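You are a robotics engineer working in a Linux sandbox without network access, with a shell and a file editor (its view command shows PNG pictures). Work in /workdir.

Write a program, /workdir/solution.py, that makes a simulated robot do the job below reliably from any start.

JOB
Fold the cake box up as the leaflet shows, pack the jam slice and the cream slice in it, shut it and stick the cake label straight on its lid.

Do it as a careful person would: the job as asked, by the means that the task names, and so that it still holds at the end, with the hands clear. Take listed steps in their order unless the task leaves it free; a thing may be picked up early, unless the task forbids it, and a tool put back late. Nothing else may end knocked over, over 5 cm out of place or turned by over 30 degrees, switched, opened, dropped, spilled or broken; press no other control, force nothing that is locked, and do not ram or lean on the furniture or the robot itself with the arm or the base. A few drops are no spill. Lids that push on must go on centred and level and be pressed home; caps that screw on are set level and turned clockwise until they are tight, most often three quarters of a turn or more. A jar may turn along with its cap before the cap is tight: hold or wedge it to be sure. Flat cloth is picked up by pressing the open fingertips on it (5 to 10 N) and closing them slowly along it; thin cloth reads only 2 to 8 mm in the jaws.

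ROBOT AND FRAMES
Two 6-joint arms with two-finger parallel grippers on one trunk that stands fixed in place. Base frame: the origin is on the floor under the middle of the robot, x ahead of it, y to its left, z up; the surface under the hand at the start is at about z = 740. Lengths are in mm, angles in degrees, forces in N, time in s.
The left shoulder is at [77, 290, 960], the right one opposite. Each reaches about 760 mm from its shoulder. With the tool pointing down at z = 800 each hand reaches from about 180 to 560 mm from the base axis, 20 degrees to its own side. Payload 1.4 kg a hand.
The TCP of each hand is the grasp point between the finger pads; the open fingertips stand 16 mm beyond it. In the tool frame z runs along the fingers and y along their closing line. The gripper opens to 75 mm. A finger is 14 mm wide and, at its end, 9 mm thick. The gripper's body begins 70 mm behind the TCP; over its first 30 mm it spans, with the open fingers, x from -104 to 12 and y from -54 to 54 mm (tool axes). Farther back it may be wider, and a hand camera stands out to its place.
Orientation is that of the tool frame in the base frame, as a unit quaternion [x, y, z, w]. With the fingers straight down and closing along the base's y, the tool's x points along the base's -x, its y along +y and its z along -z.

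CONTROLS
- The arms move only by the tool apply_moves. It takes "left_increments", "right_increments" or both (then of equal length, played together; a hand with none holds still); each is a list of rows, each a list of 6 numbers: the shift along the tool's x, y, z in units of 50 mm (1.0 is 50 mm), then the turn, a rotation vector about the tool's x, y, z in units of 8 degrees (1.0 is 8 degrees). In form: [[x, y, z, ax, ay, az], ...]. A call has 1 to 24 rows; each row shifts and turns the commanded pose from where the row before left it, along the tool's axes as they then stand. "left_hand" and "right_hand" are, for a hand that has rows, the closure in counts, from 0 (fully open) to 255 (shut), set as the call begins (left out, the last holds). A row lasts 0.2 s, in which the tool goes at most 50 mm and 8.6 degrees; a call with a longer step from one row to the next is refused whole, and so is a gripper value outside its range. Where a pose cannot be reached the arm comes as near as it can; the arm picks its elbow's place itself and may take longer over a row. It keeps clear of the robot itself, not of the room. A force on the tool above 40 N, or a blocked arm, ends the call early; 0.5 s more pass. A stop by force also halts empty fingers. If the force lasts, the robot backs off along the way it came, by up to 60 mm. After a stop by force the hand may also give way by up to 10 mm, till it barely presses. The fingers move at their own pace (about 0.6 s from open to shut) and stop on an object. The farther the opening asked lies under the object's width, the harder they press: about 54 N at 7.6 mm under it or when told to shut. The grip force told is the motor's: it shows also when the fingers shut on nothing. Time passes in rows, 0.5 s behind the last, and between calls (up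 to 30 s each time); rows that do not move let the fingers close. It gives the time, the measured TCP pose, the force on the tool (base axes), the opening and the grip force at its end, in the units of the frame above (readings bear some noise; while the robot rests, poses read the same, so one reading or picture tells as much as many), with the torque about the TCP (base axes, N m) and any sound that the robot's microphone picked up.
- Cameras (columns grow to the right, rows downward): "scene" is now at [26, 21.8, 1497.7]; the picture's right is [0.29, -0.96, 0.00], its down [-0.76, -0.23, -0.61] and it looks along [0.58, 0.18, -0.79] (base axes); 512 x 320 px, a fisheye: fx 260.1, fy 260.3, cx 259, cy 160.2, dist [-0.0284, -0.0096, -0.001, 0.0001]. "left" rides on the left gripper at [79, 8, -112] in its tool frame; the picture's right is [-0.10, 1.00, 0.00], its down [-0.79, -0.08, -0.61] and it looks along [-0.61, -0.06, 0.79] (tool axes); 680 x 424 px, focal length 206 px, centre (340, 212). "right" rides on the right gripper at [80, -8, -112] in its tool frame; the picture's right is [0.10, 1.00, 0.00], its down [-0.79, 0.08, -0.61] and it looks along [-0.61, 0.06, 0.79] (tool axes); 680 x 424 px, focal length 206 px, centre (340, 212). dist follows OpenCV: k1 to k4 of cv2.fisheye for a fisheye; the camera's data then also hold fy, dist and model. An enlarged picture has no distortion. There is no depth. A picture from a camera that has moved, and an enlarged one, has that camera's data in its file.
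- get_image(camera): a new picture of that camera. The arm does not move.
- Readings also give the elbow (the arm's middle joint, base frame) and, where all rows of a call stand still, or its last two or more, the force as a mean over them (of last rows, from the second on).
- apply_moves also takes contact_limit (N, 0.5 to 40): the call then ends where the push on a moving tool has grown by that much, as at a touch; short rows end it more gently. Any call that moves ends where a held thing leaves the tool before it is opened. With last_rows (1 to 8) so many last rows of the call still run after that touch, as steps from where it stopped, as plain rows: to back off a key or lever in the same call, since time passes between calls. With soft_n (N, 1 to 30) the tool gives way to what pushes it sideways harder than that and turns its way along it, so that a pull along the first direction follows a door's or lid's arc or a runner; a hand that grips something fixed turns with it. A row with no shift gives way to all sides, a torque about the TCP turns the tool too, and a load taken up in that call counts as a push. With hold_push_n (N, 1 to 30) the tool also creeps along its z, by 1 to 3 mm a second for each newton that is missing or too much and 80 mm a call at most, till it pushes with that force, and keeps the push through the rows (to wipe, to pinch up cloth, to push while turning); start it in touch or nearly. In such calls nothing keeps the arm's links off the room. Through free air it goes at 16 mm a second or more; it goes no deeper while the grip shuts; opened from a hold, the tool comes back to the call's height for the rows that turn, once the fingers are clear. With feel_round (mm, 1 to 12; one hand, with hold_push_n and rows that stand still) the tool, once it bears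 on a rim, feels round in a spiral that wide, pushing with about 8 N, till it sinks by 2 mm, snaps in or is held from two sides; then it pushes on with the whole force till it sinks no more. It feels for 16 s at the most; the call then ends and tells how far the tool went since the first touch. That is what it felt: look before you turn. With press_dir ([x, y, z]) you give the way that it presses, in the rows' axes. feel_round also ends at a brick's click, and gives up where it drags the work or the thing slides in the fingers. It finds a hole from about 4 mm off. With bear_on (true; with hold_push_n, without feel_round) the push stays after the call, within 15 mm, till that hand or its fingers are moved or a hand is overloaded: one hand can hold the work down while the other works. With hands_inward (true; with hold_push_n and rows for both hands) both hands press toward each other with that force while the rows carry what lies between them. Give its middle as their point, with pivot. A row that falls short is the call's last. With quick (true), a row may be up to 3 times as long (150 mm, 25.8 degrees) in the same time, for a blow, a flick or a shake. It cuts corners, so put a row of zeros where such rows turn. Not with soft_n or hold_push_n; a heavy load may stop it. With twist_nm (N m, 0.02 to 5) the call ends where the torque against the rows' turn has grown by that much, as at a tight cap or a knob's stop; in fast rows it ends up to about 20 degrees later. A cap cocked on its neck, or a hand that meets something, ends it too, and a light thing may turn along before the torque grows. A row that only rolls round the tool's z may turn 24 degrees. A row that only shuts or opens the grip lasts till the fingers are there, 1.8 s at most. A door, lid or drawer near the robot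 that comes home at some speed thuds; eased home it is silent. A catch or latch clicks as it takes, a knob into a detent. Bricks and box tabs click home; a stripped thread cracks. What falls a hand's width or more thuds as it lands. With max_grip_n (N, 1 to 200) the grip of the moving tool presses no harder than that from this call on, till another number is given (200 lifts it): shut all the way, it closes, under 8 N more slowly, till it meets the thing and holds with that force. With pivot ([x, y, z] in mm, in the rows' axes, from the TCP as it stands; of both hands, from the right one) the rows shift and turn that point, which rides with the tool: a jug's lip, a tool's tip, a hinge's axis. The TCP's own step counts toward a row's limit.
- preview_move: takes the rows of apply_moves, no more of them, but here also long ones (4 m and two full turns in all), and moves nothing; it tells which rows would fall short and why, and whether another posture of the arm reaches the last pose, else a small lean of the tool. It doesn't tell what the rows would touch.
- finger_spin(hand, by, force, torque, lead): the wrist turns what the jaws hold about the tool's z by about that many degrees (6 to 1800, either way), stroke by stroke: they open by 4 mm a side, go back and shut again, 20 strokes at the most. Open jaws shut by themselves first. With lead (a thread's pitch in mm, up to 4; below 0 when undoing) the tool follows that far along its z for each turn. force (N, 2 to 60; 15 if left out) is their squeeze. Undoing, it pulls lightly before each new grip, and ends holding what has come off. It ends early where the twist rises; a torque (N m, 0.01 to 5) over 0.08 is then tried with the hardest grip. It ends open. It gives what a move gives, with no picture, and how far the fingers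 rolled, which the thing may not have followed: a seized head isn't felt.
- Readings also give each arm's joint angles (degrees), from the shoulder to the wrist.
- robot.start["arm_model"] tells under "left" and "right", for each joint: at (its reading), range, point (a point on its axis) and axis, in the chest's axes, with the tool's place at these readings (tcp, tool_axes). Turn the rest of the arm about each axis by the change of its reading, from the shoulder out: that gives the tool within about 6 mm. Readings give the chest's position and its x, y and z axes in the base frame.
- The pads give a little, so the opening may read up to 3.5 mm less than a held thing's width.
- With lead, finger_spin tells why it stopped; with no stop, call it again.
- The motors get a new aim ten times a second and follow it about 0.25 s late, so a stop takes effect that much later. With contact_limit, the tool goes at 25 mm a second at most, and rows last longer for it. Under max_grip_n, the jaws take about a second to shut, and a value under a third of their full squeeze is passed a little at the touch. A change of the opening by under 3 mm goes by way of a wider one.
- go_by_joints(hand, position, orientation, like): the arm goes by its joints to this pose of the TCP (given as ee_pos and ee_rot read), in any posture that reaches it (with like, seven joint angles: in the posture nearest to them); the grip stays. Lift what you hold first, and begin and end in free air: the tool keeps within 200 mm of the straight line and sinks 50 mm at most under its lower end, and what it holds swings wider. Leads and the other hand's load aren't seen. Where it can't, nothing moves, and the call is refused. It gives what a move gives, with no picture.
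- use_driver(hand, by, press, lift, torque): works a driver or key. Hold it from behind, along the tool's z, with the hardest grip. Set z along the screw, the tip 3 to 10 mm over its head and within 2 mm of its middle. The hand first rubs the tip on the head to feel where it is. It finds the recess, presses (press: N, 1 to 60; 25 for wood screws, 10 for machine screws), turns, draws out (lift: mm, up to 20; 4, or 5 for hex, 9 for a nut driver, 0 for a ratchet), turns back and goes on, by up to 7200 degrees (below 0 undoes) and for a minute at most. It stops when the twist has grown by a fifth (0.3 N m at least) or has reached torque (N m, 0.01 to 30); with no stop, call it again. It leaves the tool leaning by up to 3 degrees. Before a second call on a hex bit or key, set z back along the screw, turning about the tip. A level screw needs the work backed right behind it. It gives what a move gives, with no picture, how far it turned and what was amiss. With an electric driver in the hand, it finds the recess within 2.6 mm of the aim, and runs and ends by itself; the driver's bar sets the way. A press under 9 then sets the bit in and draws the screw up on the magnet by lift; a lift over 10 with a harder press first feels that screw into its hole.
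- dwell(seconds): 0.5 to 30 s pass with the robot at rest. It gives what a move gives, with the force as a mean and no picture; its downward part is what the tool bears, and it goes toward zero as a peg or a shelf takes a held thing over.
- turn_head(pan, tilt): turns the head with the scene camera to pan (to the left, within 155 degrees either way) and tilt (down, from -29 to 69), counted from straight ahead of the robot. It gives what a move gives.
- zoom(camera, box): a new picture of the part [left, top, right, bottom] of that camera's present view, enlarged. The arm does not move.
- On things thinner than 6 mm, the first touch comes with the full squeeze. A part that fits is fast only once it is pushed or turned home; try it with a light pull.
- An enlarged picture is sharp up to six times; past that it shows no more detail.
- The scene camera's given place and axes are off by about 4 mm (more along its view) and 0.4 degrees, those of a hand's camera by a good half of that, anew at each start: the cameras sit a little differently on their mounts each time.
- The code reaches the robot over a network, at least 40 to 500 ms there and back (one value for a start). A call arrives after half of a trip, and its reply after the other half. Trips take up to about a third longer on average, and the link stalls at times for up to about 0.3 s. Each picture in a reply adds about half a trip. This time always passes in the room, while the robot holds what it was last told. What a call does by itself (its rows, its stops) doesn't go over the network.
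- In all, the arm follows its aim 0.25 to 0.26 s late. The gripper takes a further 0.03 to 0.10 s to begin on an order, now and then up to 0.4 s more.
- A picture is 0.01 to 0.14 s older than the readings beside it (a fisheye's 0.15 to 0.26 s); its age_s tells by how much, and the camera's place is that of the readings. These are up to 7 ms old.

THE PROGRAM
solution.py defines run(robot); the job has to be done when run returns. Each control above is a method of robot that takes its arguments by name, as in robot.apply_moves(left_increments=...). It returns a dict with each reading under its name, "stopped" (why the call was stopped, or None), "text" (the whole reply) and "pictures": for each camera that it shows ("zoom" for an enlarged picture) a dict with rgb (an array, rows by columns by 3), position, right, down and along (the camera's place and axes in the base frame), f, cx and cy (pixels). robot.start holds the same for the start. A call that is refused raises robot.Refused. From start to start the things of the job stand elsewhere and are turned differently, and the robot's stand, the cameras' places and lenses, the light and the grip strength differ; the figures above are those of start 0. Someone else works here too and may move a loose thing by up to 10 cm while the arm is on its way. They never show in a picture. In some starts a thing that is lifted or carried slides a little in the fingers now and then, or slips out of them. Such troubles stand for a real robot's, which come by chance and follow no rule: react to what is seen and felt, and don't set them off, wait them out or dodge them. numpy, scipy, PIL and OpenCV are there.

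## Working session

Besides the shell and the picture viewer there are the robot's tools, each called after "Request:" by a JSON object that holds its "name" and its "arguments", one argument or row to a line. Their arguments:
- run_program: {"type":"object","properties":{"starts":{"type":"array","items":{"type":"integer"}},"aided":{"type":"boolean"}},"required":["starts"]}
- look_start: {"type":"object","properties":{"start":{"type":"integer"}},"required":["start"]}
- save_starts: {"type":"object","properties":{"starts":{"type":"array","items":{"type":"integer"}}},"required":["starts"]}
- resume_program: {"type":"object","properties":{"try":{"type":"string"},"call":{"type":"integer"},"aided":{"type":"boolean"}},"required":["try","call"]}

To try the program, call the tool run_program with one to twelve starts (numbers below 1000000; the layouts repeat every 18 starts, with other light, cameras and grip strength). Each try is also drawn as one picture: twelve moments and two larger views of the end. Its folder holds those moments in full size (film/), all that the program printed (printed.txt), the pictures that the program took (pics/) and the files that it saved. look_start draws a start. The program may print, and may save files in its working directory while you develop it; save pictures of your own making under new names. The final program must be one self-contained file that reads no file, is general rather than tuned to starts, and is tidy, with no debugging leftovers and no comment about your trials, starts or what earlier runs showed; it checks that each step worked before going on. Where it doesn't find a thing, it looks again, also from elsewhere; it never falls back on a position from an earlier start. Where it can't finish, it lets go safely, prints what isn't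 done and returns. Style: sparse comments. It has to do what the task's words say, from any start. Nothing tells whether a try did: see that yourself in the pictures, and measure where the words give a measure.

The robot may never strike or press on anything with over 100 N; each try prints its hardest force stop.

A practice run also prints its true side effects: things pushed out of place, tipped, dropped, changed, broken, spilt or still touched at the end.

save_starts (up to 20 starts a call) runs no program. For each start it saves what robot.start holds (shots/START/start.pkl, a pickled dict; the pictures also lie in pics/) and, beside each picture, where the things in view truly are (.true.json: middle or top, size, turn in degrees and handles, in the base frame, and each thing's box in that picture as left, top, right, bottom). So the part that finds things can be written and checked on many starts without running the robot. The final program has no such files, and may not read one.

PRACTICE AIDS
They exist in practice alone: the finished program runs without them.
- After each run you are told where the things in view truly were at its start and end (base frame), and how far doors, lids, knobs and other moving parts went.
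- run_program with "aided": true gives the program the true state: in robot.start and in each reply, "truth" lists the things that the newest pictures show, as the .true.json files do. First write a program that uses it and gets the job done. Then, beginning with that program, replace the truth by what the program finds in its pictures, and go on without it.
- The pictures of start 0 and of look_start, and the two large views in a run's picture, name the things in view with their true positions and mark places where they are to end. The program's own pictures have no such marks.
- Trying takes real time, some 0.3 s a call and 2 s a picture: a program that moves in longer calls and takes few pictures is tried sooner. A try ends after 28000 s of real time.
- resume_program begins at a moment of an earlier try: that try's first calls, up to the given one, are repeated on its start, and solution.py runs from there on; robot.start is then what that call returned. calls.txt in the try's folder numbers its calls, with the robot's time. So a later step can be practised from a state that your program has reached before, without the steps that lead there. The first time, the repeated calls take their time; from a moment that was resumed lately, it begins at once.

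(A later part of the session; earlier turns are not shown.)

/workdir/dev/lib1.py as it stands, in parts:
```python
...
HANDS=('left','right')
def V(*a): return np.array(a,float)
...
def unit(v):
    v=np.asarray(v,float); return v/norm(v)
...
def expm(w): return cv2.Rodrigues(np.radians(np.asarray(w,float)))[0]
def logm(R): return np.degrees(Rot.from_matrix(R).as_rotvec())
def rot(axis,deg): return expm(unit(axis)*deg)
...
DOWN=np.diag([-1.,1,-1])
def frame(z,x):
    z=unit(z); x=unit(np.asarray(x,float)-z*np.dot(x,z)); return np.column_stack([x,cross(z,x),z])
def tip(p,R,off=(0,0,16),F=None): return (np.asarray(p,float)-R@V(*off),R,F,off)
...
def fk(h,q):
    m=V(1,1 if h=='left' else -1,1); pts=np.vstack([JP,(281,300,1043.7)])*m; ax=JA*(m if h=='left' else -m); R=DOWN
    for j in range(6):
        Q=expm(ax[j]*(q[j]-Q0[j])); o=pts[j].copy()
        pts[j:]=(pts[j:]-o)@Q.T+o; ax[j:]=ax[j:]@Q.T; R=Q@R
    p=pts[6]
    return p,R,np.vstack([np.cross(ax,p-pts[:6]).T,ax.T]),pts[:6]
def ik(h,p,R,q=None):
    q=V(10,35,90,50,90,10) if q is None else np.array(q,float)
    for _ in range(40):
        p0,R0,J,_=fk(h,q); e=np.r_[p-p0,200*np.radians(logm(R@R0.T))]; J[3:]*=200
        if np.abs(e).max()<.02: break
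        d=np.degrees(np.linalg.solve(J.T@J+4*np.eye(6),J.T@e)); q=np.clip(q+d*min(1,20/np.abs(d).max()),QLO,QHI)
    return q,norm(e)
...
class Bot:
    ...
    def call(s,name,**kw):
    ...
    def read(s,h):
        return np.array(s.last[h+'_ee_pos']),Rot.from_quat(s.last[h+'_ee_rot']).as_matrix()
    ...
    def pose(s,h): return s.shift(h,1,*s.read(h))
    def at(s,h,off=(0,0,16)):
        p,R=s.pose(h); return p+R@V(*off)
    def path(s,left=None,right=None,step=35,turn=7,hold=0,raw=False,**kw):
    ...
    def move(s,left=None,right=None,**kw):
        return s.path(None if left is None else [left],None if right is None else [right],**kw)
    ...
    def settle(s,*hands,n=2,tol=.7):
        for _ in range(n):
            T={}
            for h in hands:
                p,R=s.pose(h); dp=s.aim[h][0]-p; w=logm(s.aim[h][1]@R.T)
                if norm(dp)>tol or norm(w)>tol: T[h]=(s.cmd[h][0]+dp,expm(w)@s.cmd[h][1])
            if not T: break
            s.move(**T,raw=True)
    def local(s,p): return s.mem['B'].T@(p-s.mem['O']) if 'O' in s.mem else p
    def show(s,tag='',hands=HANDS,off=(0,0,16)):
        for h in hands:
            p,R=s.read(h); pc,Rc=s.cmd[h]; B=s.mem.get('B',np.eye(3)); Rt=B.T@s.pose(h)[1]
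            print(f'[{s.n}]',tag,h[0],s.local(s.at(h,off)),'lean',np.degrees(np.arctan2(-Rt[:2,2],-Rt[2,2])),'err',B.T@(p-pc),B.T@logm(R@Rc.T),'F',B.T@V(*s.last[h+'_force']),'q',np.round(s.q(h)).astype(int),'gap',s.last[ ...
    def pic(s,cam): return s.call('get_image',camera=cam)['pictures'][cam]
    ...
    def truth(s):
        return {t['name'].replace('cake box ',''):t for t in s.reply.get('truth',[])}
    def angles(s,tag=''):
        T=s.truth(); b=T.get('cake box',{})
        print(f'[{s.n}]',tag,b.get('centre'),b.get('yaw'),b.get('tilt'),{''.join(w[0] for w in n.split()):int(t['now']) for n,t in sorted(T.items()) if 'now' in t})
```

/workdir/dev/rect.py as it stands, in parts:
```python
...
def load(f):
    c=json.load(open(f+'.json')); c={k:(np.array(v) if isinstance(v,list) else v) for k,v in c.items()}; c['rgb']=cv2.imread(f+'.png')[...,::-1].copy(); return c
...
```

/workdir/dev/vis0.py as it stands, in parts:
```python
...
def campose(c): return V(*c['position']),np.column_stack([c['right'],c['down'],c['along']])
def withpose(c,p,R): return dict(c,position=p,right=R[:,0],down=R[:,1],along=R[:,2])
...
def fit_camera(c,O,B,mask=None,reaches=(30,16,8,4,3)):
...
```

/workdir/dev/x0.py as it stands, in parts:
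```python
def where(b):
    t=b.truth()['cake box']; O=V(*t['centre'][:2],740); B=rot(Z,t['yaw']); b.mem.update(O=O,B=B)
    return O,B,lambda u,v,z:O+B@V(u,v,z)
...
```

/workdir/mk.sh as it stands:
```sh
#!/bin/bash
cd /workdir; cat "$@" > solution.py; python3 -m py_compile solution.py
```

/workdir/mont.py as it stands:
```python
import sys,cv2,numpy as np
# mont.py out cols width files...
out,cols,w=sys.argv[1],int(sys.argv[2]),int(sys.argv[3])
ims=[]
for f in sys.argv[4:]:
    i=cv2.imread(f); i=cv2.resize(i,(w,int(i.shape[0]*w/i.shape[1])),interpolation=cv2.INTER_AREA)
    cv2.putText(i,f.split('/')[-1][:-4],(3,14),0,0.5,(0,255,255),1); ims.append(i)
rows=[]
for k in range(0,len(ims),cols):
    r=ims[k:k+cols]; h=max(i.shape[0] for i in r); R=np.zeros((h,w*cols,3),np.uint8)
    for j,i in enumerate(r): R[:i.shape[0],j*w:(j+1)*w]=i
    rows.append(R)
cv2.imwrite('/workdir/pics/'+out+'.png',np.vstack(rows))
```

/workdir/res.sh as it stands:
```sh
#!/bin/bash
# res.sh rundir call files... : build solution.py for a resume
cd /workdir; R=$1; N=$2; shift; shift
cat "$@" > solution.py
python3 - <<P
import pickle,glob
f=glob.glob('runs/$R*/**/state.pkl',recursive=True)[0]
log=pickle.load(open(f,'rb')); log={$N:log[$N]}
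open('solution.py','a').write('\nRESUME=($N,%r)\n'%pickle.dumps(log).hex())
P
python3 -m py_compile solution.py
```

```bash
cd /workdir
python3 -c "
import json,glob
for t in json.load(open('shots/3/pics/000_scene.true.json')): print(t)
" | cut -c1-220; ls shots/3 shots/3/pics; cat dev/e16.py
```

```text
time_s
things
shots/3:
pics
start.pkl

shots/3/pics:
000_left.json
000_left.png
000_left.true.json
000_right.json
000_right.png
000_right.true.json
000_scene.json
000_scene.png
000_scene.true.json
def run(robot):
    b=Bot(robot); h='right'; O,B,W=where(b); U,Vv=B[:,0],B[:,1]; R0=frame(-Z,U); N=-Z*14
    fw=lambda t='':print(t,b.last['right_finger_gap'],b.last['right_gripper_force'],b.truth().get('front wall',{}).get('now'),b.truth()['cake box']['centre'],b.truth()['cake box']['tilt'])
    fw('start'); p,R=b.pose(h)
    b.move(right=(p+Z*3,R),right_hand=0,hold=2); fw('open')
    b.move(right=(p+Z*50-R[:,2]*30,R)); fw('rest'); b.call('dwell',seconds=10); fw('10s')
    I=(0,-37.5,16); R=rot(U,0)@R0
    b.move(right=tip(W(25,-25,70),R,I)); b.path(right=[tip(W(25,-25,10),R,I),tip(W(25,-25,1.5),R,I,-Z*4)],step=20); fw('down')
    b.path(right=[tip(W(25,-8,1.5),R,I,-Z*4)],step=10); fw('in')
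    b.move(right=tip(W(25,-46,4),R),right_hand=255,max_grip_n=15,hold=5); fw('shut')
    b.grip(h,40,2); fw('rest90')
    for a in(15,30,45):
        O,B,W=where(b); U=B[:,0]; C=W(25,-46,1.5)
        b.move(right=tip(C+Z,R,F=-Z*3),right_hand=255,max_grip_n=30,hold=4); fw('shut')
        b.path(right=[tip(C+Z*sind(k)*8,rot(U,-k)@R,F=N) for k in(0,a/2,a)],step=20,turn=5); fw(a)
        b.move(right=tip(C+Z*(3+sind(a)*30),rot(U,-a)@R),right_hand=0,hold=2); b.move(right=tip(C+Z*20,R),hold=1); fw('rest')
    b.move(right=tip(C+Z*90,R)); fw(); b.call('dwell',seconds=30); fw('30s')
```

```bash
cd /workdir && python3 -c "
import json,glob
for t in json.load(open('shots/3/pics/000_scene.true.json'))['things']: print(t)
" | cut -c1-260
```

```text
{'name': 'cake box', 'centre': [407.0, -41.0, 741.0], 'size': [171.0, 92.0, 2.0], 'yaw': -89.0, 'tilt': 0, 'foot_top_z': [740.0, 742.0], 'box': [177, 156, 235, 203]}
{'name': 'jam slice', 'centre': [354.0, 199.0, 753.0], 'size': [70.0, 42.0, 27.0], 'yaw': -63.0, 'tilt': 0, 'foot_top_z': [740.0, 767.0], 'box': [130, 209, 156, 231]}
{'name': 'cake box inside', 'top': [411.0, -41.0, 742.0], 'size': [132.0, 66.0], 'yaw': -89.0}
{'name': 'cream slice', 'centre': [621.0, 228.0, 753.0], 'size': [70.0, 42.0, 27.0], 'yaw': -139.0, 'tilt': 0, 'foot_top_z': [740.0, 767.0]}
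{'name': 'cake label', 'centre': [468.0, -371.0, 815.0], 'size': [48.0, 70.0, 0.0], 'yaw': -108.0, 'tilt': 0, 'foot_top_z': [815.0, 816.0], 'box': [276, 103, 294, 121]}
{'name': 'cake box right front ear', 'centre': [339.0, -145.0, 741.0], 'handles': [[343.0, -159.0, 741.0]], 'moves': 'turns', 'axis': [-1.0, -0.02, 0.0], 'pivot': [336.0, -125.0, 741.0], 'now': -0.0, 'shut_open': [90.0, 0.0], 'box': [235, 174, 251, 191]}
{'name': 'cake box left front ear', 'centre': [335.0, 61.0, 741.0], 'handles': [[338.0, 75.0, 741.0]], 'moves': 'turns', 'axis': [1.0, 0.02, 0.0], 'pivot': [333.0, 41.0, 741.0], 'now': -0.0, 'shut_open': [90.0, 0.0], 'box': [176, 202, 193, 217]}
{'name': 'cake box right outer wall', 'centre': [409.0, -153.0, 741.0], 'moves': 'turns', 'axis': [-1.0, -0.02, 0.0], 'pivot': [408.0, -127.0, 741.0], 'now': -0.0, 'shut_open': [90.0, 0.0], 'box': [223, 149, 250, 178]}
{'name': 'cake box right wall top', 'centre': [409.0, -181.0, 741.0], 'moves': 'turns', 'axis': [-1.0, -0.02, 0.0], 'pivot': [409.0, -179.0, 741.0], 'now': -0.0, 'shut_open': [90.0, 0.0]}
{'name': 'cake box front wall', 'centre': [335.0, -42.0, 741.0], 'moves': 'turns', 'axis': [-0.02, 1.0, 0.0], 'pivot': [361.0, -42.0, 741.0], 'now': 0.0, 'shut_open': [90.0, 0.0], 'box': [187, 177, 242, 216]}
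{'name': 'cake box right inner wall', 'centre': [410.0, -209.0, 741.0], 'handles': [[410.0, -227.0, 741.0]], 'moves': 'turns', 'axis': [-1.0, -0.02, 0.0], 'pivot': [409.0, -183.0, 741.0], 'now': -0.0, 'shut_open': [90.0, 0.0], 'box': [239, 144, 263, 170]}
{'name': 'cake box left outer wall', 'centre': [405.0, 71.0, 741.0], 'moves': 'turns', 'axis': [1.0, 0.02, 0.0], 'pivot': [406.0, 45.0, 741.0], 'now': -0.0, 'shut_open': [90.0, 0.0], 'box': [163, 178, 186, 210]}
{'name': 'cake box left wall top', 'centre': [405.0, 99.0, 741.0], 'moves': 'turns', 'axis': [1.0, 0.02, 0.0], 'pivot': [405.0, 97.0, 741.0], 'now': -0.0, 'shut_open': [90.0, 0.0]}
{'name': 'cake box left inner wall', 'centre': [404.0, 127.0, 741.0], 'handles': [[404.0, 145.0, 741.0]], 'moves': 'turns', 'axis': [1.0, 0.02, 0.0], 'pivot': [405.0, 102.0, 741.0], 'now': -0.0, 'shut_open': [90.0, 0.0], 'box': [149, 188, 171, 215]}
{'name': 'cake box right back ear', 'centre': [479.0, -143.0, 741.0], 'handles': [[476.0, -157.0, 741.0]], 'moves': 'turns', 'axis': [-1.0, -0.02, 0.0], 'pivot': [481.0, -123.0, 741.0], 'now': 0.0, 'shut_open': [90.0, 0.0], 'box': [216, 144, 225, 156]}
{'name': 'cake box left back ear', 'centre': [475.0, 63.0, 741.0], 'handles': [[471.0, 78.0, 741.0]], 'moves': 'turns', 'axis': [1.0, 0.02, 0.0], 'pivot': [478.0, 44.0, 741.0], 'now': 0.0, 'shut_open': [90.0, 0.0]}
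```

View /workdir/shots/3/pics/000_scene.png

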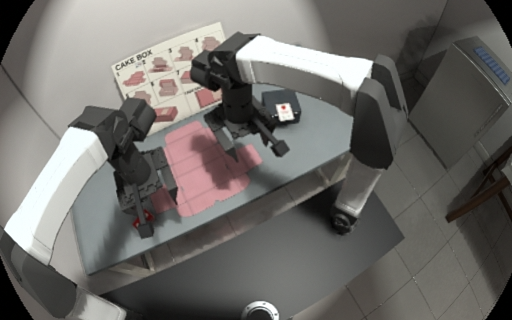

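```bash
cd /workdir && cat dev/cal1.py dev/cal2.py dev/sup.py dev/rect.py; cat dev/lay.py | head -30; python3 dev/lay.py 2>/dev/null | head -40; cat start0/pics/000_right.json; python3 -c "
import pickle
s=pickle.load(open('shots/2/start.pkl','rb')); print(s.keys()); print(s['arm_model']); print(s['text'][:1500])"
```

```text
import sys; sys.path.insert(0,'dev')
exec(open('dev/lib0.py').read()); exec(open('dev/vis0.py').read())
from rect import load
import glob,json
run=sys.argv[1]
hist=pickle.load(open(run+'/hist.pkl','rb'))
T=[t for t in hist[2][4]['truth'] if t['name']=='cake box'][0]; print(T)
O=V(*T['centre'][:2],740); B=rot(Z,T['yaw'])
files=sorted(glob.glob(run+'/pics/*.png'))[3:]
pics=[h for h in hist if h[5]]
out=[]; ims=[]
for f,hh in zip(files,pics):
    cam=list(hh[5])[0]
    if cam not in('left','right'): continue
    c=load(f[:-4]); 
    mask=np.zeros(c['rgb'].shape[:2],np.float32)
    dark=(c['rgb'].astype(int).sum(-1)<170).astype(np.uint8); dark[:170]=0; dark[:,:165]=0; dark[:,515:]=0
    mask=cv2.dilate(dark,np.ones((7,7),np.uint8)).astype(np.float32)
    p,R,g,n,rms,(E,r,ok)=fit_camera(c,O,B,mask)
    p0,R0=campose(c); rd=[x for x in hist if x[0]<=hh[0] and 'left_ee_pos' in x[4]][-1][4]; tp=V(*rd[cam+'_ee_pos']); tR=Rot.from_quat(rd[cam+'_ee_rot']).as_matrix()
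    dR=R@R0.T; tp2=p+dR@(tp-p0)
    print(f[-13:],g,n,'%.2f'%rms,'dcam',p-p0,'dR',np.degrees(Rot.from_matrix(dR).as_rotvec()),'dtcp',tp2-tp,'q',joints(rd,cam))
    out.append((cam,joints(rd,cam),tp,tR,p0,R0,p,R,g,V(*rd[cam+'_force']),hh[3][cam]))
    im=c['rgb'][...,::-1].copy()
    for e,rr in zip(E,r): cv2.circle(im,(int(e[0]),int(e[1])),1,(0,255,0) if abs(rr)<1 else (0,0,255),-1)
    cv2.imwrite('/tmp/f%02d.png'%len(out),im)
pickle.dump(out,open('/tmp/cal.pkl','wb'))
exec(open('dev/lib0.py').read())
from scipy.optimize import least_squares
np.set_printoptions(precision=2)
D=pickle.load(open('/tmp/cal.pkl','rb'))
def grav(h,q):
    p,R,J,pts=fk(h,q); ms=[1.2,1.0,.5,.4,.9]
    cs=[(pts[1]+pts[2])/2,(pts[2]+pts[3])/2,(pts[3]+pts[4])/2,pts[5],p-R@V(0,0,95)]
    ax=J[3:].T; t=np.zeros(6)
    for k,(m,c) in enumerate(zip(ms,cs)):
        for j in range(k+2): t[j]+=ax[j]@np.cross((c-pts[j])/1000,V(0,0,-9.81*m))
    return t
for h in('right','left'):
    S=[d for d in D if d[0]==h]
    for mode in('off','off+cam','off+cam+g'):
        def res(x,pr=False):
            out=[]
            for _,q,tp,tR,p0,R0,p,R,g,F,cmd in S:
                a,A,_,_=fk(h,q); b,Bm,_,_=fk(h,q+x[:6]+(x[12:18]*grav(h,q) if 'g' in mode.split('+') else 0))
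                cp=A.T@(p0-a); cR=A.T@R0
                if 'cam' in mode: cp=cp+x[6:9]; cR=Rot.from_rotvec(np.radians(x[9:12])).as_matrix()@cR
                pp=b+Bm@cp; RR=Bm@cR; dR=R@RR.T; e=p+dR@(b-pp)-b
                out.append(np.r_[e,2*np.degrees(Rot.from_matrix(dR).as_rotvec())])
            if pr: return np.array(out)
            return np.r_[np.ravel(out),x[:6]/4*.5,x[6:9]/2*.5,x[9:12]/.3*.5,x[12:]/.5*.5]
        x=least_squares(res,np.zeros(18)).x; r=res(x,1)
        print(h,mode,x,'\n   rms',np.sqrt((r**2).mean(0)))
    print(r)
import sys; sys.path.insert(0,'dev')
exec(open('dev/lib1.py').read()); exec(open('dev/vis0.py').read())
from rect import load
import glob
run=sorted(glob.glob('runs/*'))[-1]
hist=pickle.load(open(run+'/hist.pkl','rb'))
T=[t for t in hist[2][4]['truth'] if t['name']=='cake box'][0]
O=V(*T['centre'][:2],740); B=rot(Z,T['yaw']); np.set_printoptions(precision=2)
files=sorted(glob.glob(run+'/pics/*.png'))[3:]; off=V(.6,-.26,.63,-1.18,.66,-4.12)
for f,hh in zip(files,[h for h in hist if h[5]]):
    cam=list(hh[5])[0]
    if cam!='right': continue
    c=load(f[:-4]); rd=[x for x in hist if x[0]<=hh[0] and 'left_ee_pos' in x[4]][-1][4]
    dark=(c['rgb'].astype(int).sum(-1)<170).astype(np.uint8); dark[:170]=0; dark[:,:165]=0; dark[:,515:]=0
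    mask=cv2.dilate(dark,np.ones((7,7),np.uint8)).astype(np.float32)
    p0,R0=campose(c); tp=V(*rd[cam+'_ee_pos']); tR=Rot.from_quat(rd[cam+'_ee_rot']).as_matrix()
    q,_=ik(cam,tp,tR,joints(rd,cam)); a,A=fk(cam,q+off)[:2]; D=A@tR.T
    p,R,g,n,rms,_=fit_camera(withpose(c,a+D@(p0-tp),D@R0),O,B,mask,(12,8,4,3))
    dR=R@R0.T; tp2=p+dR@(tp-p0); R2=dR@tR; d=R2.T@-Z
    print(g,n,'%.2f'%rms,'down in tool',d,'ang y %.1f x %.1f'%(np.degrees(np.arctan2(d[1],d[2])),np.degrees(np.arctan2(d[0],d[2]))),'support %.2f'%(tp2[2]-741.5),'(kin %.2f)'%(a[2]-741.5),'gap',rd['right_finger_gap'],'Fz',rd['right_force'][2], 'beyond pad corner %.2f'%(tp2[2]-741.5-d@V(0,np.sign(d[1])*rd['right_finger_gap']/2,16)))
import sys; sys.path.insert(0,'dev')
from lib0 import *
import json
def load(f):
    c=json.load(open(f+'.json')); c={k:(np.array(v) if isinstance(v,list) else v) for k,v in c.items()}; c['rgb']=cv2.imread(f+'.png')[...,::-1].copy(); return c
if __name__=='__main__':
    S=4; us=np.arange(-10,210,1/S); vs=np.arange(250,-110,-1/S); U,V=np.meshgrid(us,vs)
    a=np.radians(-92.2); P=np.array([346,-60,741.5])+U[...,None]*[np.cos(a),np.sin(a),0]+V[...,None]*[-np.sin(a),np.cos(a),0]
    out=np.zeros(U.shape+(3,),np.uint8)
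    for n in(8,11,10):
        c=load(f'runs/004_start8/pics/{n:03d}_zoom'); uv=proj(c,P).astype(np.float32)
        im=cv2.remap(c['rgb'],uv[...,0]-.5,uv[...,1]-.5,cv2.INTER_CUBIC); ok=(uv>2).all(-1)&(uv<509).all(-1); out[ok]=im[ok]
    out=out[...,::-1].copy()
    for u in range(0,210,20):
        for v in range(-100,250,20): cv2.drawMarker(out,((u+10)*S,(250-v)*S),(255,0,0),cv2.MARKER_CROSS,7)
        cv2.putText(out,str(u),((u+10)*S-10,12),0,.45,(0,255,255))
    for v in range(-100,250,20): cv2.putText(out,str(v),(0,(250-v)*S+4),0,.45,(0,255,255))
    cv2.imwrite('pics/rect.png',out)
import sys; sys.path.insert(0,'dev')
from rect import *
ims=[]
for i in range(18):
    S=0.42; xs=np.arange(850,130,-1/S); ys=np.arange(620,-700,-1/S); Yg,Xg=np.meshgrid(ys,xs)
    P=np.stack([Xg,Yg,Xg*0+740],-1); c=load(f'shots/{i}/pics/000_scene'); uv=proj(c,P).astype(np.float32)
    im=cv2.remap(c['rgb'],uv[...,0],uv[...,1],cv2.INTER_CUBIC)[...,::-1].copy()
    px=lambda p:(int((620-p[1])*S),int((850-p[0])*S))
    T={}
    for cc in ['scene','left','right']:
        for t in json.load(open(f'shots/{i}/pics/000_{cc}.true.json'))['things']: T[t['name']]=t
    def rect(C,yaw,a,b,col):
        R=rot(Z,yaw); q=np.array([px(V(*C)+R@V(s*a/2,t*b/2,0)) for s,t in((1,1),(1,-1),(-1,-1),(-1,1))]); cv2.polylines(im,[q],True,col)
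    l=T['cake label']; rect(V(*l['centre'])+rot(Z,l['yaw'])@V(0,49,0),l['yaw'],120,118,(0,255,255))
    for n in('jam slice','cream slice'): rect(T[n]['centre'],T[n]['yaw'],70,42,(0,255,0))
    for x in range(200,801,100):
        for y in range(-600,601,100): cv2.circle(im,px((x,y)),1,(255,0,0) if y and x!=400 else (255,255,255),-1)
    cv2.putText(im,str(i),(5,20),0,.7,(0,255,255),2); ims.append(im)
cv2.imwrite('pics/m.png',np.vstack([np.hstack(ims[i:i+3]) for i in range(0,18,3)]))
{"position": [278.2, -173.4, 1066.2], "right": [-0.0976, 0.9953, 0.0051], "down": [0.7873, 0.0741, 0.612], "along": [0.6087, 0.0637, -0.7908], "f": 206.3, "cx": 340.0, "cy": 212.0, "age_s": 0.023}dict_keys(['stopped', 'text', 'clock', 'left_ee_pos', 'left_ee_rot', 'left_force', 'left_moment', 'left_finger_gap', 'left_gripper_force', 'left_joint angles', 'left_elbow', 'right_ee_pos', 'right_ee_rot', 'right_force', 'right_moment', 'right_finger_gap', 'right_gripper_force', 'right_joint angles', 'right_elbow', 'chest position', 'chest axes', 'head pan, tilt', 'pictures', 'arm_model'])
{'left': {'at': [30.0, 14.03, 0.0, 94.27, 71.54, 89.73, 29.93], 'range': [[-148.0, 173.0], [-88.0, 118.0], [0.0, 0.0], [2.0, 175.0], [-88.0, 88.0], [2.0, 178.0], [-118.0, 118.0]], 'point': [[60.0, 300.0, -40.9], [77.3, 290.0, 0.0], [77.3, 290.0, 0.0], [132.7, 258.0, 256.1], [350.5, 132.2, 236.1], [384.9, 112.4, 162.3], [350.7, 132.0, 126.8]], 'axis': [[0.0, 0.0, -1.0], [0.5001, 0.866, 0.0], [0.0, 0.0, 0.0], [0.5001, 0.866, 0.0], [0.5001, 0.866, 0.0], [0.866, -0.5001, 0.0028], [-0.0001, 0.0054, 1.0]], 'slides': [False, False, False, False, False, False, False], 'tcp': [306.7, 131.3, -4.2], 'tool_axes': [[-1.0, 0.0012, -0.0001], [0.0012, 1.0, -0.0054], [0.0001, -0.0054, -1.0]]}, 'right': {'at': [31.64, 16.94, 0.0, 81.03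, 81.92, 90.27, 31.45], 'range': [[-148.0, 173.0], [-88.0, 118.0], [0.0, 0.0], [2.0, 175.0], [-88.0, 88.0], [2.0, 178.0], [-118.0, 118.0]], 'point': [[60.0, -300.0, -40.9], [77.0, -289.5, 0.0], [77.0, -289.5, 0.0], [142.5, -249.1, 252.5], [356.2, -117.5, 278.0], [389.9, -96.7, 204.1], [356.4, -117.6, 168.7]], 'axis': [[0.0, 0.0, 1.0], [-0.5245, 0.8514, 0.0], [0.0, 0.0, 0.0], [-0.5245, 0.8514, 0.0], [-0.5245, 0.8514, 0.0], [-0.8514, -0.5245, -0.0021], [0.0042, -0.0029, -1.0]], 'slides': [False, False, False, False, False, False, False], 'tcp': [313.0, -118.1, 37.5], 'tool_axes': [[-1.0, -0.0033, -0.0042], [-0.0033, 1.0, -0.0029], [0.0042, -0.0029, -1.0]]}}
clock: 0.0
left_ee_pos: [306.9, 131.2, 955.8]
left_ee_rot: [0.001, 1.0, -0.003, 0.0]
left_force: [0.1, 0.8, -0.2]
left_moment: [-0.01, -0.01, 0.01]
left_finger_gap: 74.7
left_gripper_force: 0.1
left_joint angles: [30.0, 14.0, 0.0, 94.3, 71.5, 89.7, 29.9]
left_elbow: [133.9, 257.0, 1214.2]
right_ee_pos: [312.8, -118.1, 997.4]
right_ee_rot: [-0.002, 1.0, -0.002, 0.001]
right_force: [-0.5, 0.6, -0.4]
right_moment: [0.05, 0.0, 0.0]
right_finger_gap: 75.1
right_gripper_force: 0.2
right_joint angles: [31.6, 16.9, 0.0, 81.0, 81.9, 90.3, 31.4]
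right_elbow: [141.6, -251.0, 1211.3]
chest position: [-0.1, 0.1, 960.0]
chest axes: [[1.0, -0.0004, 0.0], [0.0004, 1.0, 0.0], [0.0, 0.0, 1.0]]
head pan, tilt: [-15.6, 68.8]
```

```bash
cd /workdir && cat > dev/cal.py <<'E'
from scipy.optimize import least_squares
def own_mask(c):
    dark=(c['rgb'].astype(int).sum(-1)<170).astype(np.uint8); dark[:170]=0; dark[:,:165]=0; dark[:,515:]=0
    return cv2.dilate(dark,np.ones((7,7),np.uint8)).astype(np.float32)
def true_cam(b,h,c):
    tp,tR=b.read(h); a,A=b.pose(h); p0,R0=campose(c); m=b.mem.get('mount',{}).get(h,np.zeros(6))
    return withpose(c,a+A@(tR.T@(p0-tp)+m[:3]),A@expm(m[3:])@tR.T@R0)
def bundle(shots,O,B):
    def res(x):
        out=[x[:2]/15,x[2:3]/3]; D=rot(Z,x[2])
        for k,h in enumerate(HANDS):
            off,m=x[3+12*k:9+12*k],x[9+12*k:15+12*k]
            out+=[off/V(1,1,1.2,2,2,3),m[:3]/1.5,m[3:]/.2]
            for hh,q,cp,cR,p,R in shots:
                if hh!=h: continue
                a,A=fk(h,q+off)[:2]; p=O+V(x[0],x[1],0)+D@(p-O); E=D@R@(A@expm(m[3:])@cR).T
                out+=[(p-E@A@(cp+m[:3])-a)/1.,logm(E)/.3]
        return np.concatenate(out)
    r=least_squares(res,np.zeros(27),loss='soft_l1',f_scale=2); return r.x,r.fun
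def calibrate(b,O,B):
    shots=[]; C=O+B@V(0,30,0)
    for h,s in(('right',-1),('left',1)):
        for dx,dy,z,yaw,side,back in((-70,70,870,0,0,0),(-30,110,850,70,0,0),(-40,40,840,-35,30,0),(0,60,840,20,10,20),(-50,100,830,100,25,5)):
            R=rot(X,-s*side)@rot(Y,-back)@rot(Z,-s*yaw)@DOWN; p=V(max(C[0]+dx,290),C[1]+s*dy,z)
            for _ in range(12):
                if ik(h,p,R)[1]<.1 and ik(h,p,R)[0][3]<80: break
                p+=unit(V(77,s*290,z)-p)*15
            b.move(**{h:(p,R)},step=48,turn=8.5,hold=1); c=b.pic(h)
            cp,cR,good,n,rms,_=fit_camera(true_cam(b,h,c),O,B,own_mask(c))
            tp,tR=b.read(h); p0,R0=campose(c); print(h,good,n,round(rms,2))
            if good>60: shots.append((h,ik(h,tp,tR,b.q(h))[0],tR.T@(p0-tp),tR.T@R0,cp,cR))
        b.move(**{h:(V(250,s*330,960),DOWN)},step=48,turn=8.5)
    x,r=bundle(shots,O,B); np.set_printoptions(precision=2); print(x[:3],'\n',x[3:15],'\n',x[15:],'rms',np.sqrt((r**2).mean())); np.set_printoptions(precision=1)
    b.off={'left':x[3:9],'right':x[15:21]}; b.mem.update(mount={'left':x[9:15],'right':x[21:27]},O=O+V(x[0],x[1],0),B=rot(Z,x[2])@B); pickle.dump(shots,open('shots.pkl','wb'))
E
cat > dev/e18.py <<'E'
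def run(robot):
    b=Bot(robot); b.call('turn_head',pan=0,tilt=62)
    b.move(left=(V(250,330,960),DOWN),right=(V(250,-330,960),DOWN),step=48); b.pic('scene')
    O,B,W=where(b); calibrate(b,O,B); print(b.mem['O']); b.pic('scene'); b.angles()
E
./mk.sh dev/lib1.py dev/x0.py dev/vis0.py dev/cal.py dev/e18.py
```

```text
(no output)
```

Request:
{"name": "run_program", "arguments": {
  "starts": [2],
  "aided": true
}}

```text
start 2: the program ran to its end; ended at 43 s after 26 calls; force stops 0; side effects: none; picture: runs/029_start2/film.png
truly, at the start (base frame, mm): cake box middle [313.0, -47.0, 741.0], turned -83.0 degrees; jam slice middle [420.0, 278.0, 753.0], turned -59.0 degrees; cake box inside top [317.0, -47.0, 742.0], turned -83.0 degrees; cream slice middle [436.0, 150.0, 753.0], turned 60.0 degrees; cake label middle [436.0, -386.0, 815.0], turned -119.0 degrees; cake box left inner wall middle [293.0, 120.0, 741.0], turned to -0.0 degrees (shut 90.0, open 0.0); cake box left wall top middle [297.0, 92.0, 741.0], turned to -0.0 degrees (shut 90.0, open 0.0); cake box left outer wall middle [300.0, 64.0, 741.0], turned to -0.0 degrees (shut 90.0, open 0.0); cake box left back ear middle [371.0, 64.0, 741.0], turned to 0.0 degrees (shut 90.0, open 0.0); cake box left front ear middle [231.0, 47.0, 741.0], turned to -0.0 degrees (shut 90.0, open 0.0); cake box right outer wall middle [327.0, -158.0, 741.0], turned to -0.0 degrees (shut 90.0, open 0.0); cake box left lid wing middle [445.0, 66.0, 741.0], turned to 0.0 degrees (shut 90.0, open 0.0); cake box right front ear middle [256.0, -158.0, 741.0], turned to -0.0 degrees (shut 90.0, open 0.0); cake box right wall top middle [330.0, -186.0, 741.0], turned to -0.0 degrees (shut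 90.0, open 0.0); cake box right back ear middle [395.0, -141.0, 741.0], turned to 0.0 degrees (shut 90.0, open 0.0); cake box front wall middle [242.0, -56.0, 741.0], turned to 0.0 degrees (shut 90.0, open 0.0)
truly, at the end (base frame, mm): cake box middle [313.0, -47.0, 741.0], turned -83.0 degrees; jam slice middle [420.0, 278.0, 753.0], turned -59.0 degrees; cake box inside top [317.0, -47.0, 742.0], turned -83.0 degrees; cream slice middle [436.0, 150.0, 753.0], turned 60.0 degrees; cake label middle [436.0, -386.0, 815.0], turned -119.0 degrees; cake box right inner wall middle [333.0, -214.0, 741.0], turned to -0.0 degrees (shut 90.0, open 0.0); cake box right wall top middle [330.0, -186.0, 741.0], turned to -0.0 degrees (shut 90.0, open 0.0); cake box right front ear middle [256.0, -158.0, 741.0], turned to -0.0 degrees (shut 90.0, open 0.0); cake box right outer wall middle [327.0, -158.0, 741.0], turned to -0.0 degrees (shut 90.0, open 0.0); label feeder middle [478.0, -409.0, 777.0], turned -119.0 degrees; cake box left inner wall middle [293.0, 120.0, 741.0], turned to -0.0 degrees (shut 90.0, open 0.0); cake box right back ear middle [395.0, -141.0, 741.0], turned to 0.0 degrees (shut 90.0, open 0.0); cake box left wall top middle [297.0, 92.0, 741.0], turned to -0.0 degrees (shut 90.0, open 0.0); cake box left outer wall middle [300.0, 64.0, 741.0], turned to -0.0 degrees (shut 90.0, open 0.0); cake box front wall middle [242.0, -56.0, 741.0], turned to 0.0 degrees (shut 90.0, open 0.0); cake box left front ear middle [231.0, 47.0, 741.0], turned to -0.0 degrees (shut 90.0, open 0.0)
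truly, parts that move: cake box left inner wall turns from 90 (shut) to 0 (open) degrees: -0 at the start, -0 to -0 on the way, -0 at the end; cake box left wall top turns from 90 (shut) to 0 (open) degrees: -0 at the start, -0 to -0 on the way, -0 at the end; cake box left outer wall turns from 90 (shut) to 0 (open) degrees: -0 at the start, -0 to -0 on the way, -0 at the end; cake box left back ear turns from 90 (shut) to 0 (open) degrees: 0 at the start, 0 to 0 on the way, 0 at the end; cake box left front ear turns from 90 (shut) to 0 (open) degrees: -0 at the start, -0 to -0 on the way, -0 at the end; cake box right outer wall turns from 90 (shut) to 0 (open) degrees: -0 at the start, -0 to -0 on the way, -0 at the end; cake box left lid wing turns from 90 (shut) to 0 (open) degrees: 0 at the start, 0 to 0 on the way, 0 at the end; cake box right front ear turns from 90 (shut) to 0 (open) degrees: -0 at the start, -0 to -0 on the way, -0 at the end
right 196 200 0.23
right 135 135 0.25
right 156 157 0.22
right 164 166 0.23
right 188 190 0.24
left 182 183 0.25
left 168 169 0.36
left 174 176 0.31
left 157 161 0.26
left 197 199 0.32
[ 6.7  -0.73 -0.65] 
 [ 0.3   0.18  0.14 -2.1   1.21  2.13 -0.97  0.61 -0.03  0.09  0.03 -0.03] 
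 [-1.01  0.03 -0.15 -0.27 -0.84  0.34  0.74 -1.44 -0.29 -0.    0.09  0.05] rms 0.3786573685242875
[319.7 -47.7 740. ]
[26]  [313.0, -47.0, 741.0] -83.0 0 {'fw': 0, 'lfe': 0, 'liw': 0, 'low': 0, 'lwt': 0, 'rbe': 0, 'rfe': 0, 'riw': 0, 'row': 0, 'rwt': 0}
```

```bash
cd /workdir && cat > dev/x1.py <<'E'
def where(b):
    t=b.truth()['cake box']; O=V(*t['centre'][:2],740)
    if 'd' not in b.mem: b.mem['d']=(b.mem['O']-O,b.mem['B']@rot(Z,-t['yaw']))
    O=O+b.mem['d'][0]; B=b.mem['d'][1]@rot(Z,t['yaw']); b.mem.update(O=O,B=B)
    return O,B,lambda u,v,z:O+B@V(u,v,z)
def ang(b,*names):
    T={''.join(w[0] for w in n.split()):t['now'] for n,t in b.truth().items() if 'now' in t}
    return [T.get(n) for n in names]
def boxat(b):
    t=b.truth().get('cake box',{}); return t.get('centre'),t.get('yaw'),t.get('tilt')
def hold(b,h,P,R,N,gap=40):
    b.move(**{h:tip(P+Z*60,R),h+'_hand':int(255*(1-gap/75))},step=48,turn=8.5); b.move(**{h:tip(P+Z*6,R)}); b.settle(h)
    b.path(**{h:[tip(P,R,F=-Z*4),tip(P,R,F=-Z*N)]},step=15,hold=1); b.show('hold',[h])
def unhold(b,h,P,R):
    b.path(**{h:[tip(P,R,F=-Z*3),tip(P+Z*8,R),tip(P+Z*80,R)]},step=20)
E
cat > dev/e19.py <<'E'
def run(robot):
    b=Bot(robot); O,B,W=where(b); U,Vv=B[:,0],B[:,1]; h='right'
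    Rh=frame(-Z,-Vv); hold(b,'left',W(-10,0,1.5),Rh,25); print(boxat(b))
    for name,R,I,gap in(('pad',rot(Vv,2)@frame(-Z,-Vv),(0,-37.5,16),75),('xface',rot(Vv,-3)@frame(-Z,-U),(7.5,0,16),0),('back',rot(Vv,-3)@frame(-Z,-Vv),(0,28,16),40)):
        for P in(5,8,12):
            O,B,W=where(b); U=B[:,0]; E=W(195.2,0,0)
            b.move(right=tip(E+U*8+Z*25,R,I),right_hand=int(255*(1-gap/75)),step=48,turn=8.5); b.move(right=tip(E+U*8+Z*5,R,I)); b.settle(h)
            b.path(right=[tip(E+U*8,R,I,-Z*5),tip(E,R,I,-Z*5-U*3),tip(E,R,I,-Z*5-U*P)],step=8,hold=1); b.show('%s %d'%(name,P),[h],I)
            for z in(4,10,22):
                b.move(right=tip(E+Z*z-U*z*z/220,R,I,-U*P),step=4); print('    ',z,b.local(b.at(h,I)),ang(b,'row','rwt','riw'),boxat(b))
            b.pic(h)
            b.path(right=[tip(E+Z*22,R,I),tip(E+Z*25+U*15,R,I)],step=20); print('   rest',ang(b,'row','rwt','riw'))
E
./res.sh 029 26 dev/lib1.py dev/x1.py dev/e19.py; tail -3 runs/029_start2/calls.txt
```

```text
24 36.7 s get_image
25 40.0 s apply_moves
26 43.2 s get_image
```

Request:
{"name": "resume_program", "arguments": {
  "try": "029_start2",
  "call": 26,
  "aided": true
}}

```text
start 2: the program ran to its end; ended at 153 s after 94 calls; force stops 1, the hardest at 40 N; side effects: bx box is still touched; bx box right side is still touched; picture: runs/030_start2/film.png
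truly, at the start (base frame, mm): cake box middle [313.0, -47.0, 741.0], turned -83.0 degrees; jam slice middle [420.0, 278.0, 753.0], turned -59.0 degrees; cake box inside top [317.0, -47.0, 742.0], turned -83.0 degrees; cream slice middle [436.0, 150.0, 753.0], turned 60.0 degrees; cake label middle [436.0, -386.0, 815.0], turned -119.0 degrees; cake box left inner wall middle [293.0, 120.0, 741.0], turned to -0.0 degrees (shut 90.0, open 0.0); cake box left wall top middle [297.0, 92.0, 741.0], turned to -0.0 degrees (shut 90.0, open 0.0); cake box left outer wall middle [300.0, 64.0, 741.0], turned to -0.0 degrees (shut 90.0, open 0.0); cake box left back ear middle [371.0, 64.0, 741.0], turned to 0.0 degrees (shut 90.0, open 0.0); cake box left front ear middle [231.0, 47.0, 741.0], turned to -0.0 degrees (shut 90.0, open 0.0); cake box right outer wall middle [327.0, -158.0, 741.0], turned to -0.0 degrees (shut 90.0, open 0.0); cake box left lid wing middle [445.0, 66.0, 741.0], turned to 0.0 degrees (shut 90.0, open 0.0); cake box right front ear middle [256.0, -158.0, 741.0], turned to -0.0 degrees (shut 90.0, open 0.0); cake box right wall top middle [330.0, -186.0, 741.0], turned to -0.0 degrees (shut 90.0, open 0.0); cake box right back ear middle [395.0, -141.0, 741.0], turned to 0.0 degrees (shut 90.0, open 0.0); cake box front wall middle [242.0, -56.0, 741.0], turned to 0.0 degrees (shut 90.0, open 0.0)
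truly, at the end (base frame, mm): cake box middle [320.0, 28.0, 741.0], turned -92.0 degrees; jam slice middle [420.0, 278.0, 753.0], turned -59.0 degrees; cake box inside top [324.0, 28.0, 742.0], turned -92.0 degrees; cream slice middle [441.0, 164.0, 753.0], turned 48.0 degrees; cake label middle [436.0, -386.0, 815.0], turned -119.0 degrees; cake box right outer wall middle [316.0, -84.0, 741.0], turned to 0.0 degrees (shut 90.0, open 0.0); cake box right inner wall middle [314.0, -140.0, 742.0], turned to 0.7 degrees (shut 90.0, open 0.0); cake box right front ear middle [246.0, -73.0, 741.0], turned to 0.0 degrees (shut 90.0, open 0.0); cake box right wall top middle [315.0, -112.0, 741.0], turned to 0.6 degrees (shut 90.0, open 0.0); cake box front wall middle [248.0, 30.0, 741.0], turned to 0.0 degrees (shut 90.0, open 0.0); cake box right back ear middle [387.0, -77.0, 741.0], turned to 0.0 degrees (shut 90.0, open 0.0); cake box back wall middle [392.0, 26.0, 741.0], turned to -0.0 degrees (shut 90.0, open 0.0); cake box right lid wing middle [460.0, -73.0, 741.0], turned to 0.0 degrees (shut 90.0, open 0.0); cake box lid middle [462.0, 23.0, 741.0], turned to 0.0 degrees (shut 90.0, open 0.0); cake box left outer wall middle [323.0, 140.0, 741.0], turned to -0.0 degrees (shut 90.0, open 0.0); cake box left front ear middle [253.0, 133.0, 741.0], turned to 0.0 degrees (shut 90.0, open 0.0)
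truly, parts that move: cake box left inner wall turns from 90 (shut) to 0 (open) degrees: -0 at the start, -0 to -0 on the way, -0 at the end; cake box left wall top turns from 90 (shut) to 0 (open) degrees: -0 at the start, -0 to -0 on the way, -0 at the end; cake box left outer wall turns from 90 (shut) to 0 (open) degrees: -0 at the start, -0 to -0 on the way, -0 at the end; cake box left back ear turns from 90 (shut) to 0 (open) degrees: 0 at the start, 0 to 0 on the way, 0 at the end; cake box left front ear turns from 90 (shut) to 0 (open) degrees: -0 at the start, -0 to -0 on the way, 0 at the end; cake box right outer wall turns from 90 (shut) to 0 (open) degrees: -0 at the start, -0 to 1.6 on the way, 0 at the end; cake box left lid wing turns from 90 (shut) to 0 (open) degrees: 0 at the start, 0 to 0 on the way, 0 at the end; cake box right front ear turns from 90 (shut) to 0 (open) degrees: -0 at the start, -0 to -0 on the way, 0 at the end
2.0, 0)
     10 [163.8   7.2  13.1] [0.7, -0.0, -0.0] ([320.0, 27.0, 741.0], -92.0, 0)
     22 [162.8   7.7  25.8] [0.7, -0.0, -0.0] ([320.0, 27.0, 741.0], -92.0, 0)
   rest [0.7, -0.0, -0.0]
  [105] ['right hand out of reach, approached as far as the arm can: row 5 (row 5: the arm would meet the other arm; short by 6.0 mm and 1.0 degrees)']
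[105] back 8 r [194.8   1.3  -0.1] lean [-2.  -0.9] err [0. 0. 0.] [0. 0. 0.] F [1.  2.6 2.3] q [ 22  31 121  28  93  14] gap 39.6 0.2
  [106] ['right hand out of reach, approached as far as the arm can: row 1 (row 1: the arm would meet the other arm; short by 3.0 mm and 1.0 degrees)']
     4 [194.8   1.2  -0.2] [0.6, -0.0, -0.0] ([320.0, 28.0, 741.0], -92.0, 0)
  [107] ['right hand out of reach, approached as far as the arm can: row 1 (row 1: the arm would meet the other arm; short by 3.0 mm and 1.0 degrees)']
     10 [194.7   1.2  -0.2] [0.6, -0.0, -0.0] ([320.0, 28.0, 741.0], -92.0, 0)
  [108] ['right hand out of reach, approached as far as the arm can: row 1 (row 1: the arm would meet the other arm; short by 4.0 mm and 1.0 degrees)']
     22 [194.7   1.2  -0.2] [0.6, -0.0, -0.0] ([320.0, 28.0, 741.0], -92.0, 0)
  [110] ['right hand out of reach, approached as far as the arm can: row 1 (row 1: the arm would meet the other arm; short by 11.0 mm and 1.0 degrees)']
   rest [0.6, -0.0, 0.0]
  [115] ['right hand out of reach, approached as far as the arm can: row 5 (row 5: the arm would meet the other arm; short by 8.0 mm and 1.0 degrees)']
[115] back 12 r [198.    0.3  -0.7] lean [-2.1 -0.4] err [0. 0. 0.] [0. 0. 0.] F [4.6 0.2 6.5] q [ 22  31 121  28  93  14] gap 39.3 0.0
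  [116] ['right hand out of reach, approached as far as the arm can: row 1 (row 1: the arm would meet the other arm; short by 3.0 mm and 1.0 degrees)']
     4 [198.    0.3  -0.7] [0.0, 0.6, 0.7] ([320.0, 28.0, 741.0], -92.0, 0)
  [117] ['right hand out of reach, approached as far as the arm can: row 1 (row 1: the arm would meet the other arm; short by 4.0 mm and 1.0 degrees)']
     10 [198.1   0.3  -0.7] [0.0, 0.6, 0.7] ([320.0, 28.0, 741.0], -92.0, 0)
  [118] ['right hand out of reach, approached as far as the arm can: row 1 (row 1: the arm would meet the other arm; short by 4.0 mm and 1.0 degrees)']
     22 [198.1   0.3  -0.7] [0.0, 0.6, 0.7] ([320.0, 28.0, 741.0], -92.0, 0)
  [120] ['right hand out of reach, approached as far as the arm can: row 1 (row 1: the arm would meet the other arm; short by 12.0 mm and 0.0 degrees)']
   rest [0.0, 0.6, 0.7]
```

```bash
cd /workdir && head -50 runs/030_start2/printed.txt | cut -c1-230
```

```text
[31] hold l [-14.1   0.1  -2. ] lean [ 0.8 -0.3] err [34.9  9.9 59.7] [ 0.3 -7.9  0.4] F [ 1.1  0.6 23.3] q [47 52 81 49 90 52] gap 39.6 0.0
([313.0, -47.0, 741.0], -83.0, 0)
[36] pad 5 r [194.2  -0.7  -0.2] lean [2.4 0. ] err [23.  -2.8  4.1] [-0.4 -5.6  0.2] F [4.2 0.3 5.1] q [ 17  32 118  29  88  10] gap 75.1 0.1
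     4 [193.7  -0.6   0.6] [0.2, -0.0, -0.0] ([313.0, -47.0, 741.0], -83.0, 0)
     10 [193.1  -0.6   6.7] [1.6, 1.8, 1.7] ([313.0, -47.0, 741.0], -83.0, 0)
     22 [174.7  -0.7  18.5] [0.0, -0.1, 0.0] ([313.0, -47.0, 741.0], -83.0, 0)
   rest [0.0, -0.1, 0.0]
[46] pad 8 r [192.5   1.1  -0.4] lean [ 2.7 -0.3] err [34.6 -2.8  1.9] [-0.2 -8.6  0.3] F [ 9.1 -2.1  7.2] q [ 17  33 118  29  88  10] gap 75.1 0.0
     4 [192.4   1.5   0.8] [0.3, -0.1, 0.0] ([313.0, -47.0, 741.0], -83.0, 0)
     10 [192.1   1.5   7.5] [0.0, 3.7, 3.8] ([313.0, -47.0, 741.0], -83.0, 0)
  [49] ['right hand out of reach, approached as far as the arm can: row 2 (row 2: the arm would meet the other arm; short by 3.0 mm and 0.0 degrees)']
     22 [191.5   1.1  11. ] [-0.0, 5.4, 5.9] ([313.0, -47.0, 741.0], -83.0, 0)
   rest [0.1, -0.1, -0.0]
  [56] ['right hand out of reach, approached as far as the arm can: row 9 (row 9: the arm would meet the other arm; short by 7.0 mm and 1.0 degrees)']
[56] pad 12 r [192.1  -1.8  -0. ] lean [3.3 0.4] err [0. 0. 0.] [0. 0. 0.] F [ 9.7 -1.8  3.3] q [ 17  32 118  29  88  10] gap 75.1 0.0
  [57] ['right hand out of reach, approached as far as the arm can: row 1 (row 1: the arm would meet the other arm; short by 4.0 mm and 1.0 degrees)']
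     4 [192.1  -1.8  -0. ] [0.1, -0.1, -0.0] ([313.0, -47.0, 741.0], -83.0, 0)
  [58] ['right hand out of reach, approached as far as the arm can: row 1 (row 1: the arm would meet the other arm; short by 4.0 mm and 1.0 degrees)']
     10 [192.1  -1.8  -0. ] [0.1, -0.1, -0.0] ([313.0, -47.0, 741.0], -83.0, 0)
  [59] ['right hand out of reach, approached as far as the arm can: row 1 (row 1: the arm would meet the other arm; short by 4.0 mm and 1.0 degrees)']
     22 [192.   -1.8   0. ] [0.1, -0.1, -0.0] ([313.0, -47.0, 741.0], -83.0, 0)
   rest [0.0, 0.5, 0.6]
  [66] ['stopped in row 12 (right hand): the force on the tool passed its limit at 40 N (the readings are from after the stop); the commanded pose is now the measured one']
[66] xface 5 r [209.4   0.3  -0.9] lean [-5.9  0.8] err [0. 0. 0.] [0. 0. 0.] F [ 0.1  2.3 -0.4] q [  3  26 130  25  97  87] gap 0.0 0.0
     4 [167.1  -0.8   7.2] [0.2, -0.2, -0.1] ([313.0, -44.0, 741.0], -84.0, 0)
     10 [167.   -1.2  12.6] [0.2, -0.2, -0.1] ([313.0, -44.0, 741.0], -84.0, 0)
     22 [166.   -2.2  24.1] [0.2, -0.2, -0.1] ([313.0, -44.0, 741.0], -84.0, 0)
   rest [0.2, -0.2, -0.1]
[76] xface 8 r [157.3  -8.4   3. ] lean [5.7 1.2] err [-6.6  2.   1.7] [ 0.5  1.4 -0.6] F [0.9 0.4 0.3] q [  7  26 133  23  85  88] gap 0.0 0.1
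     4 [153.7  -2.5  11.4] [0.2, -0.2, -0.1] ([313.0, -15.0, 741.0], -87.0, 0)
     10 [153.3  -3.4  17. ] [0.2, -0.2, -0.1] ([313.0, -15.0, 741.0], -87.0, 0)
     22 [153.1  -3.1  28.9] [0.2, -0.2, -0.1] ([313.0, -15.0, 741.0], -87.0, 0)
   rest [0.2, -0.2, -0.1]
[85] xface 12 r [141.6  -2.4  11.7] lean [10.2 -0.1] err [-5.8 -0.3  2.4] [ 0.1  1.7 -0.3] F [ 1.5 -1.7 -1.3] q [ 14  24 134  20  81  94] gap 0.0 0.1
     4 [136.8   5.5  21. ] [0.2, -0.2, -0.0] ([315.0, 2.0, 741.0], -91.0, 0)
     10 [136.5   5.2  27.6] [0.2, -0.2, -0.0] ([315.0, 2.0, 741.0], -91.0, 0)
     22 [135.5   4.4  39. ] [0.2, -0.2, -0.0] ([315.0, 2.0, 741.0], -91.0, 0)
   rest [0.2, -0.2, -0.0]
[95] back 5 r [178.    3.4   0.6] lean [ 0.9 -1.3] err [ 5.1 -3.5  3.6] [-0.4 -1.1  0.2] F [ 2.4 -1.2  2.4] q [ 19  30 124  26  90  12] gap 40.2 1.4
     4 [164.6   6.7   7.4] [0.7, -0.0, -0.0] ([320.0, 27.0, 741.0], -92.0, 0)
     10 [163.8   7.2  13.1] [0.7, -0.0, -0.0] ([320.0, 27.0, 741.0], -92.0, 0)
     22 [162.8   7.7  25.8] [0.7, -0.0, -0.0] ([320.0, 27.0, 741.0], -92.0, 0)
   rest [0.7, -0.0, -0.0]
  [105] ['right hand out of reach, approached as far as the arm can: row 5 (row 5: the arm would meet the other arm; short by 6.0 mm and 1.0 degrees)']
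[105] back 8 r [194.8   1.3  -0.1] lean [-2.  -0.9] err [0. 0. 0.] [0. 0. 0.] F [1.  2.6 2.3] q [ 22  31 121  28  93  14] gap 39.6 0.2
  [106] ['right hand out of reach, approached as far as the arm can: row 1 (row 1: the arm would meet the other arm; short by 3.0 mm and 1.0 degrees)']
     4 [194.8   1.2  -0.2] [0.6, -0.0, -0.0] ([320.0, 28.0, 741.0], -92.0, 0)
  [107] ['right hand out of reach, approached as far as the arm can: row 1 (row 1: the arm would meet the other arm; short by 3.0 mm and 1.0 degrees)']
     10 [194.7   1.2  -0.2] [0.6, -0.0, -0.0] ([320.0, 28.0, 741.0], -92.0, 0)
  [108] ['right hand out of reach, approached as far as the arm can: row 1 (row 1: the arm would meet the other arm; short by 4.0 mm and 1.0 degrees)']
```

```bash
cd /workdir && ls runs/030_start2/film runs/030_start2/pics | head -50; python3 mont.py m 2 800 runs/030_start2/film/*0[3-6]*.png 2>&1 | tail -1; python3 -c "
import cv2,glob
for f in sorted(glob.glob('runs/030_start2/film/*'))[:3]: print(f,cv2.imread(f).shape)"
```

```text
runs/030_start2/film:
00_0s.png
01_12s.png
02_30s.png
03_43s.png
04_54s.png
05_65s.png
06_81s.png
07_92s.png
08_105s.png
09_117s.png
10_140s.png
11_153s.png

runs/030_start2/pics:
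033_scene.json
033_scene.png
050_right.json
050_right.png
062_right.json
062_right.png
074_right.json
074_right.png
086_right.json
086_right.png
098_right.json
098_right.png
109_right.json
109_right.png
121_right.json
121_right.png
132_right.json
132_right.png
143_right.json
143_right.png
runs/030_start2/film/00_0s.png (400, 640, 3)
runs/030_start2/film/01_12s.png (400, 640, 3)
runs/030_start2/film/02_30s.png (400, 640, 3)
```

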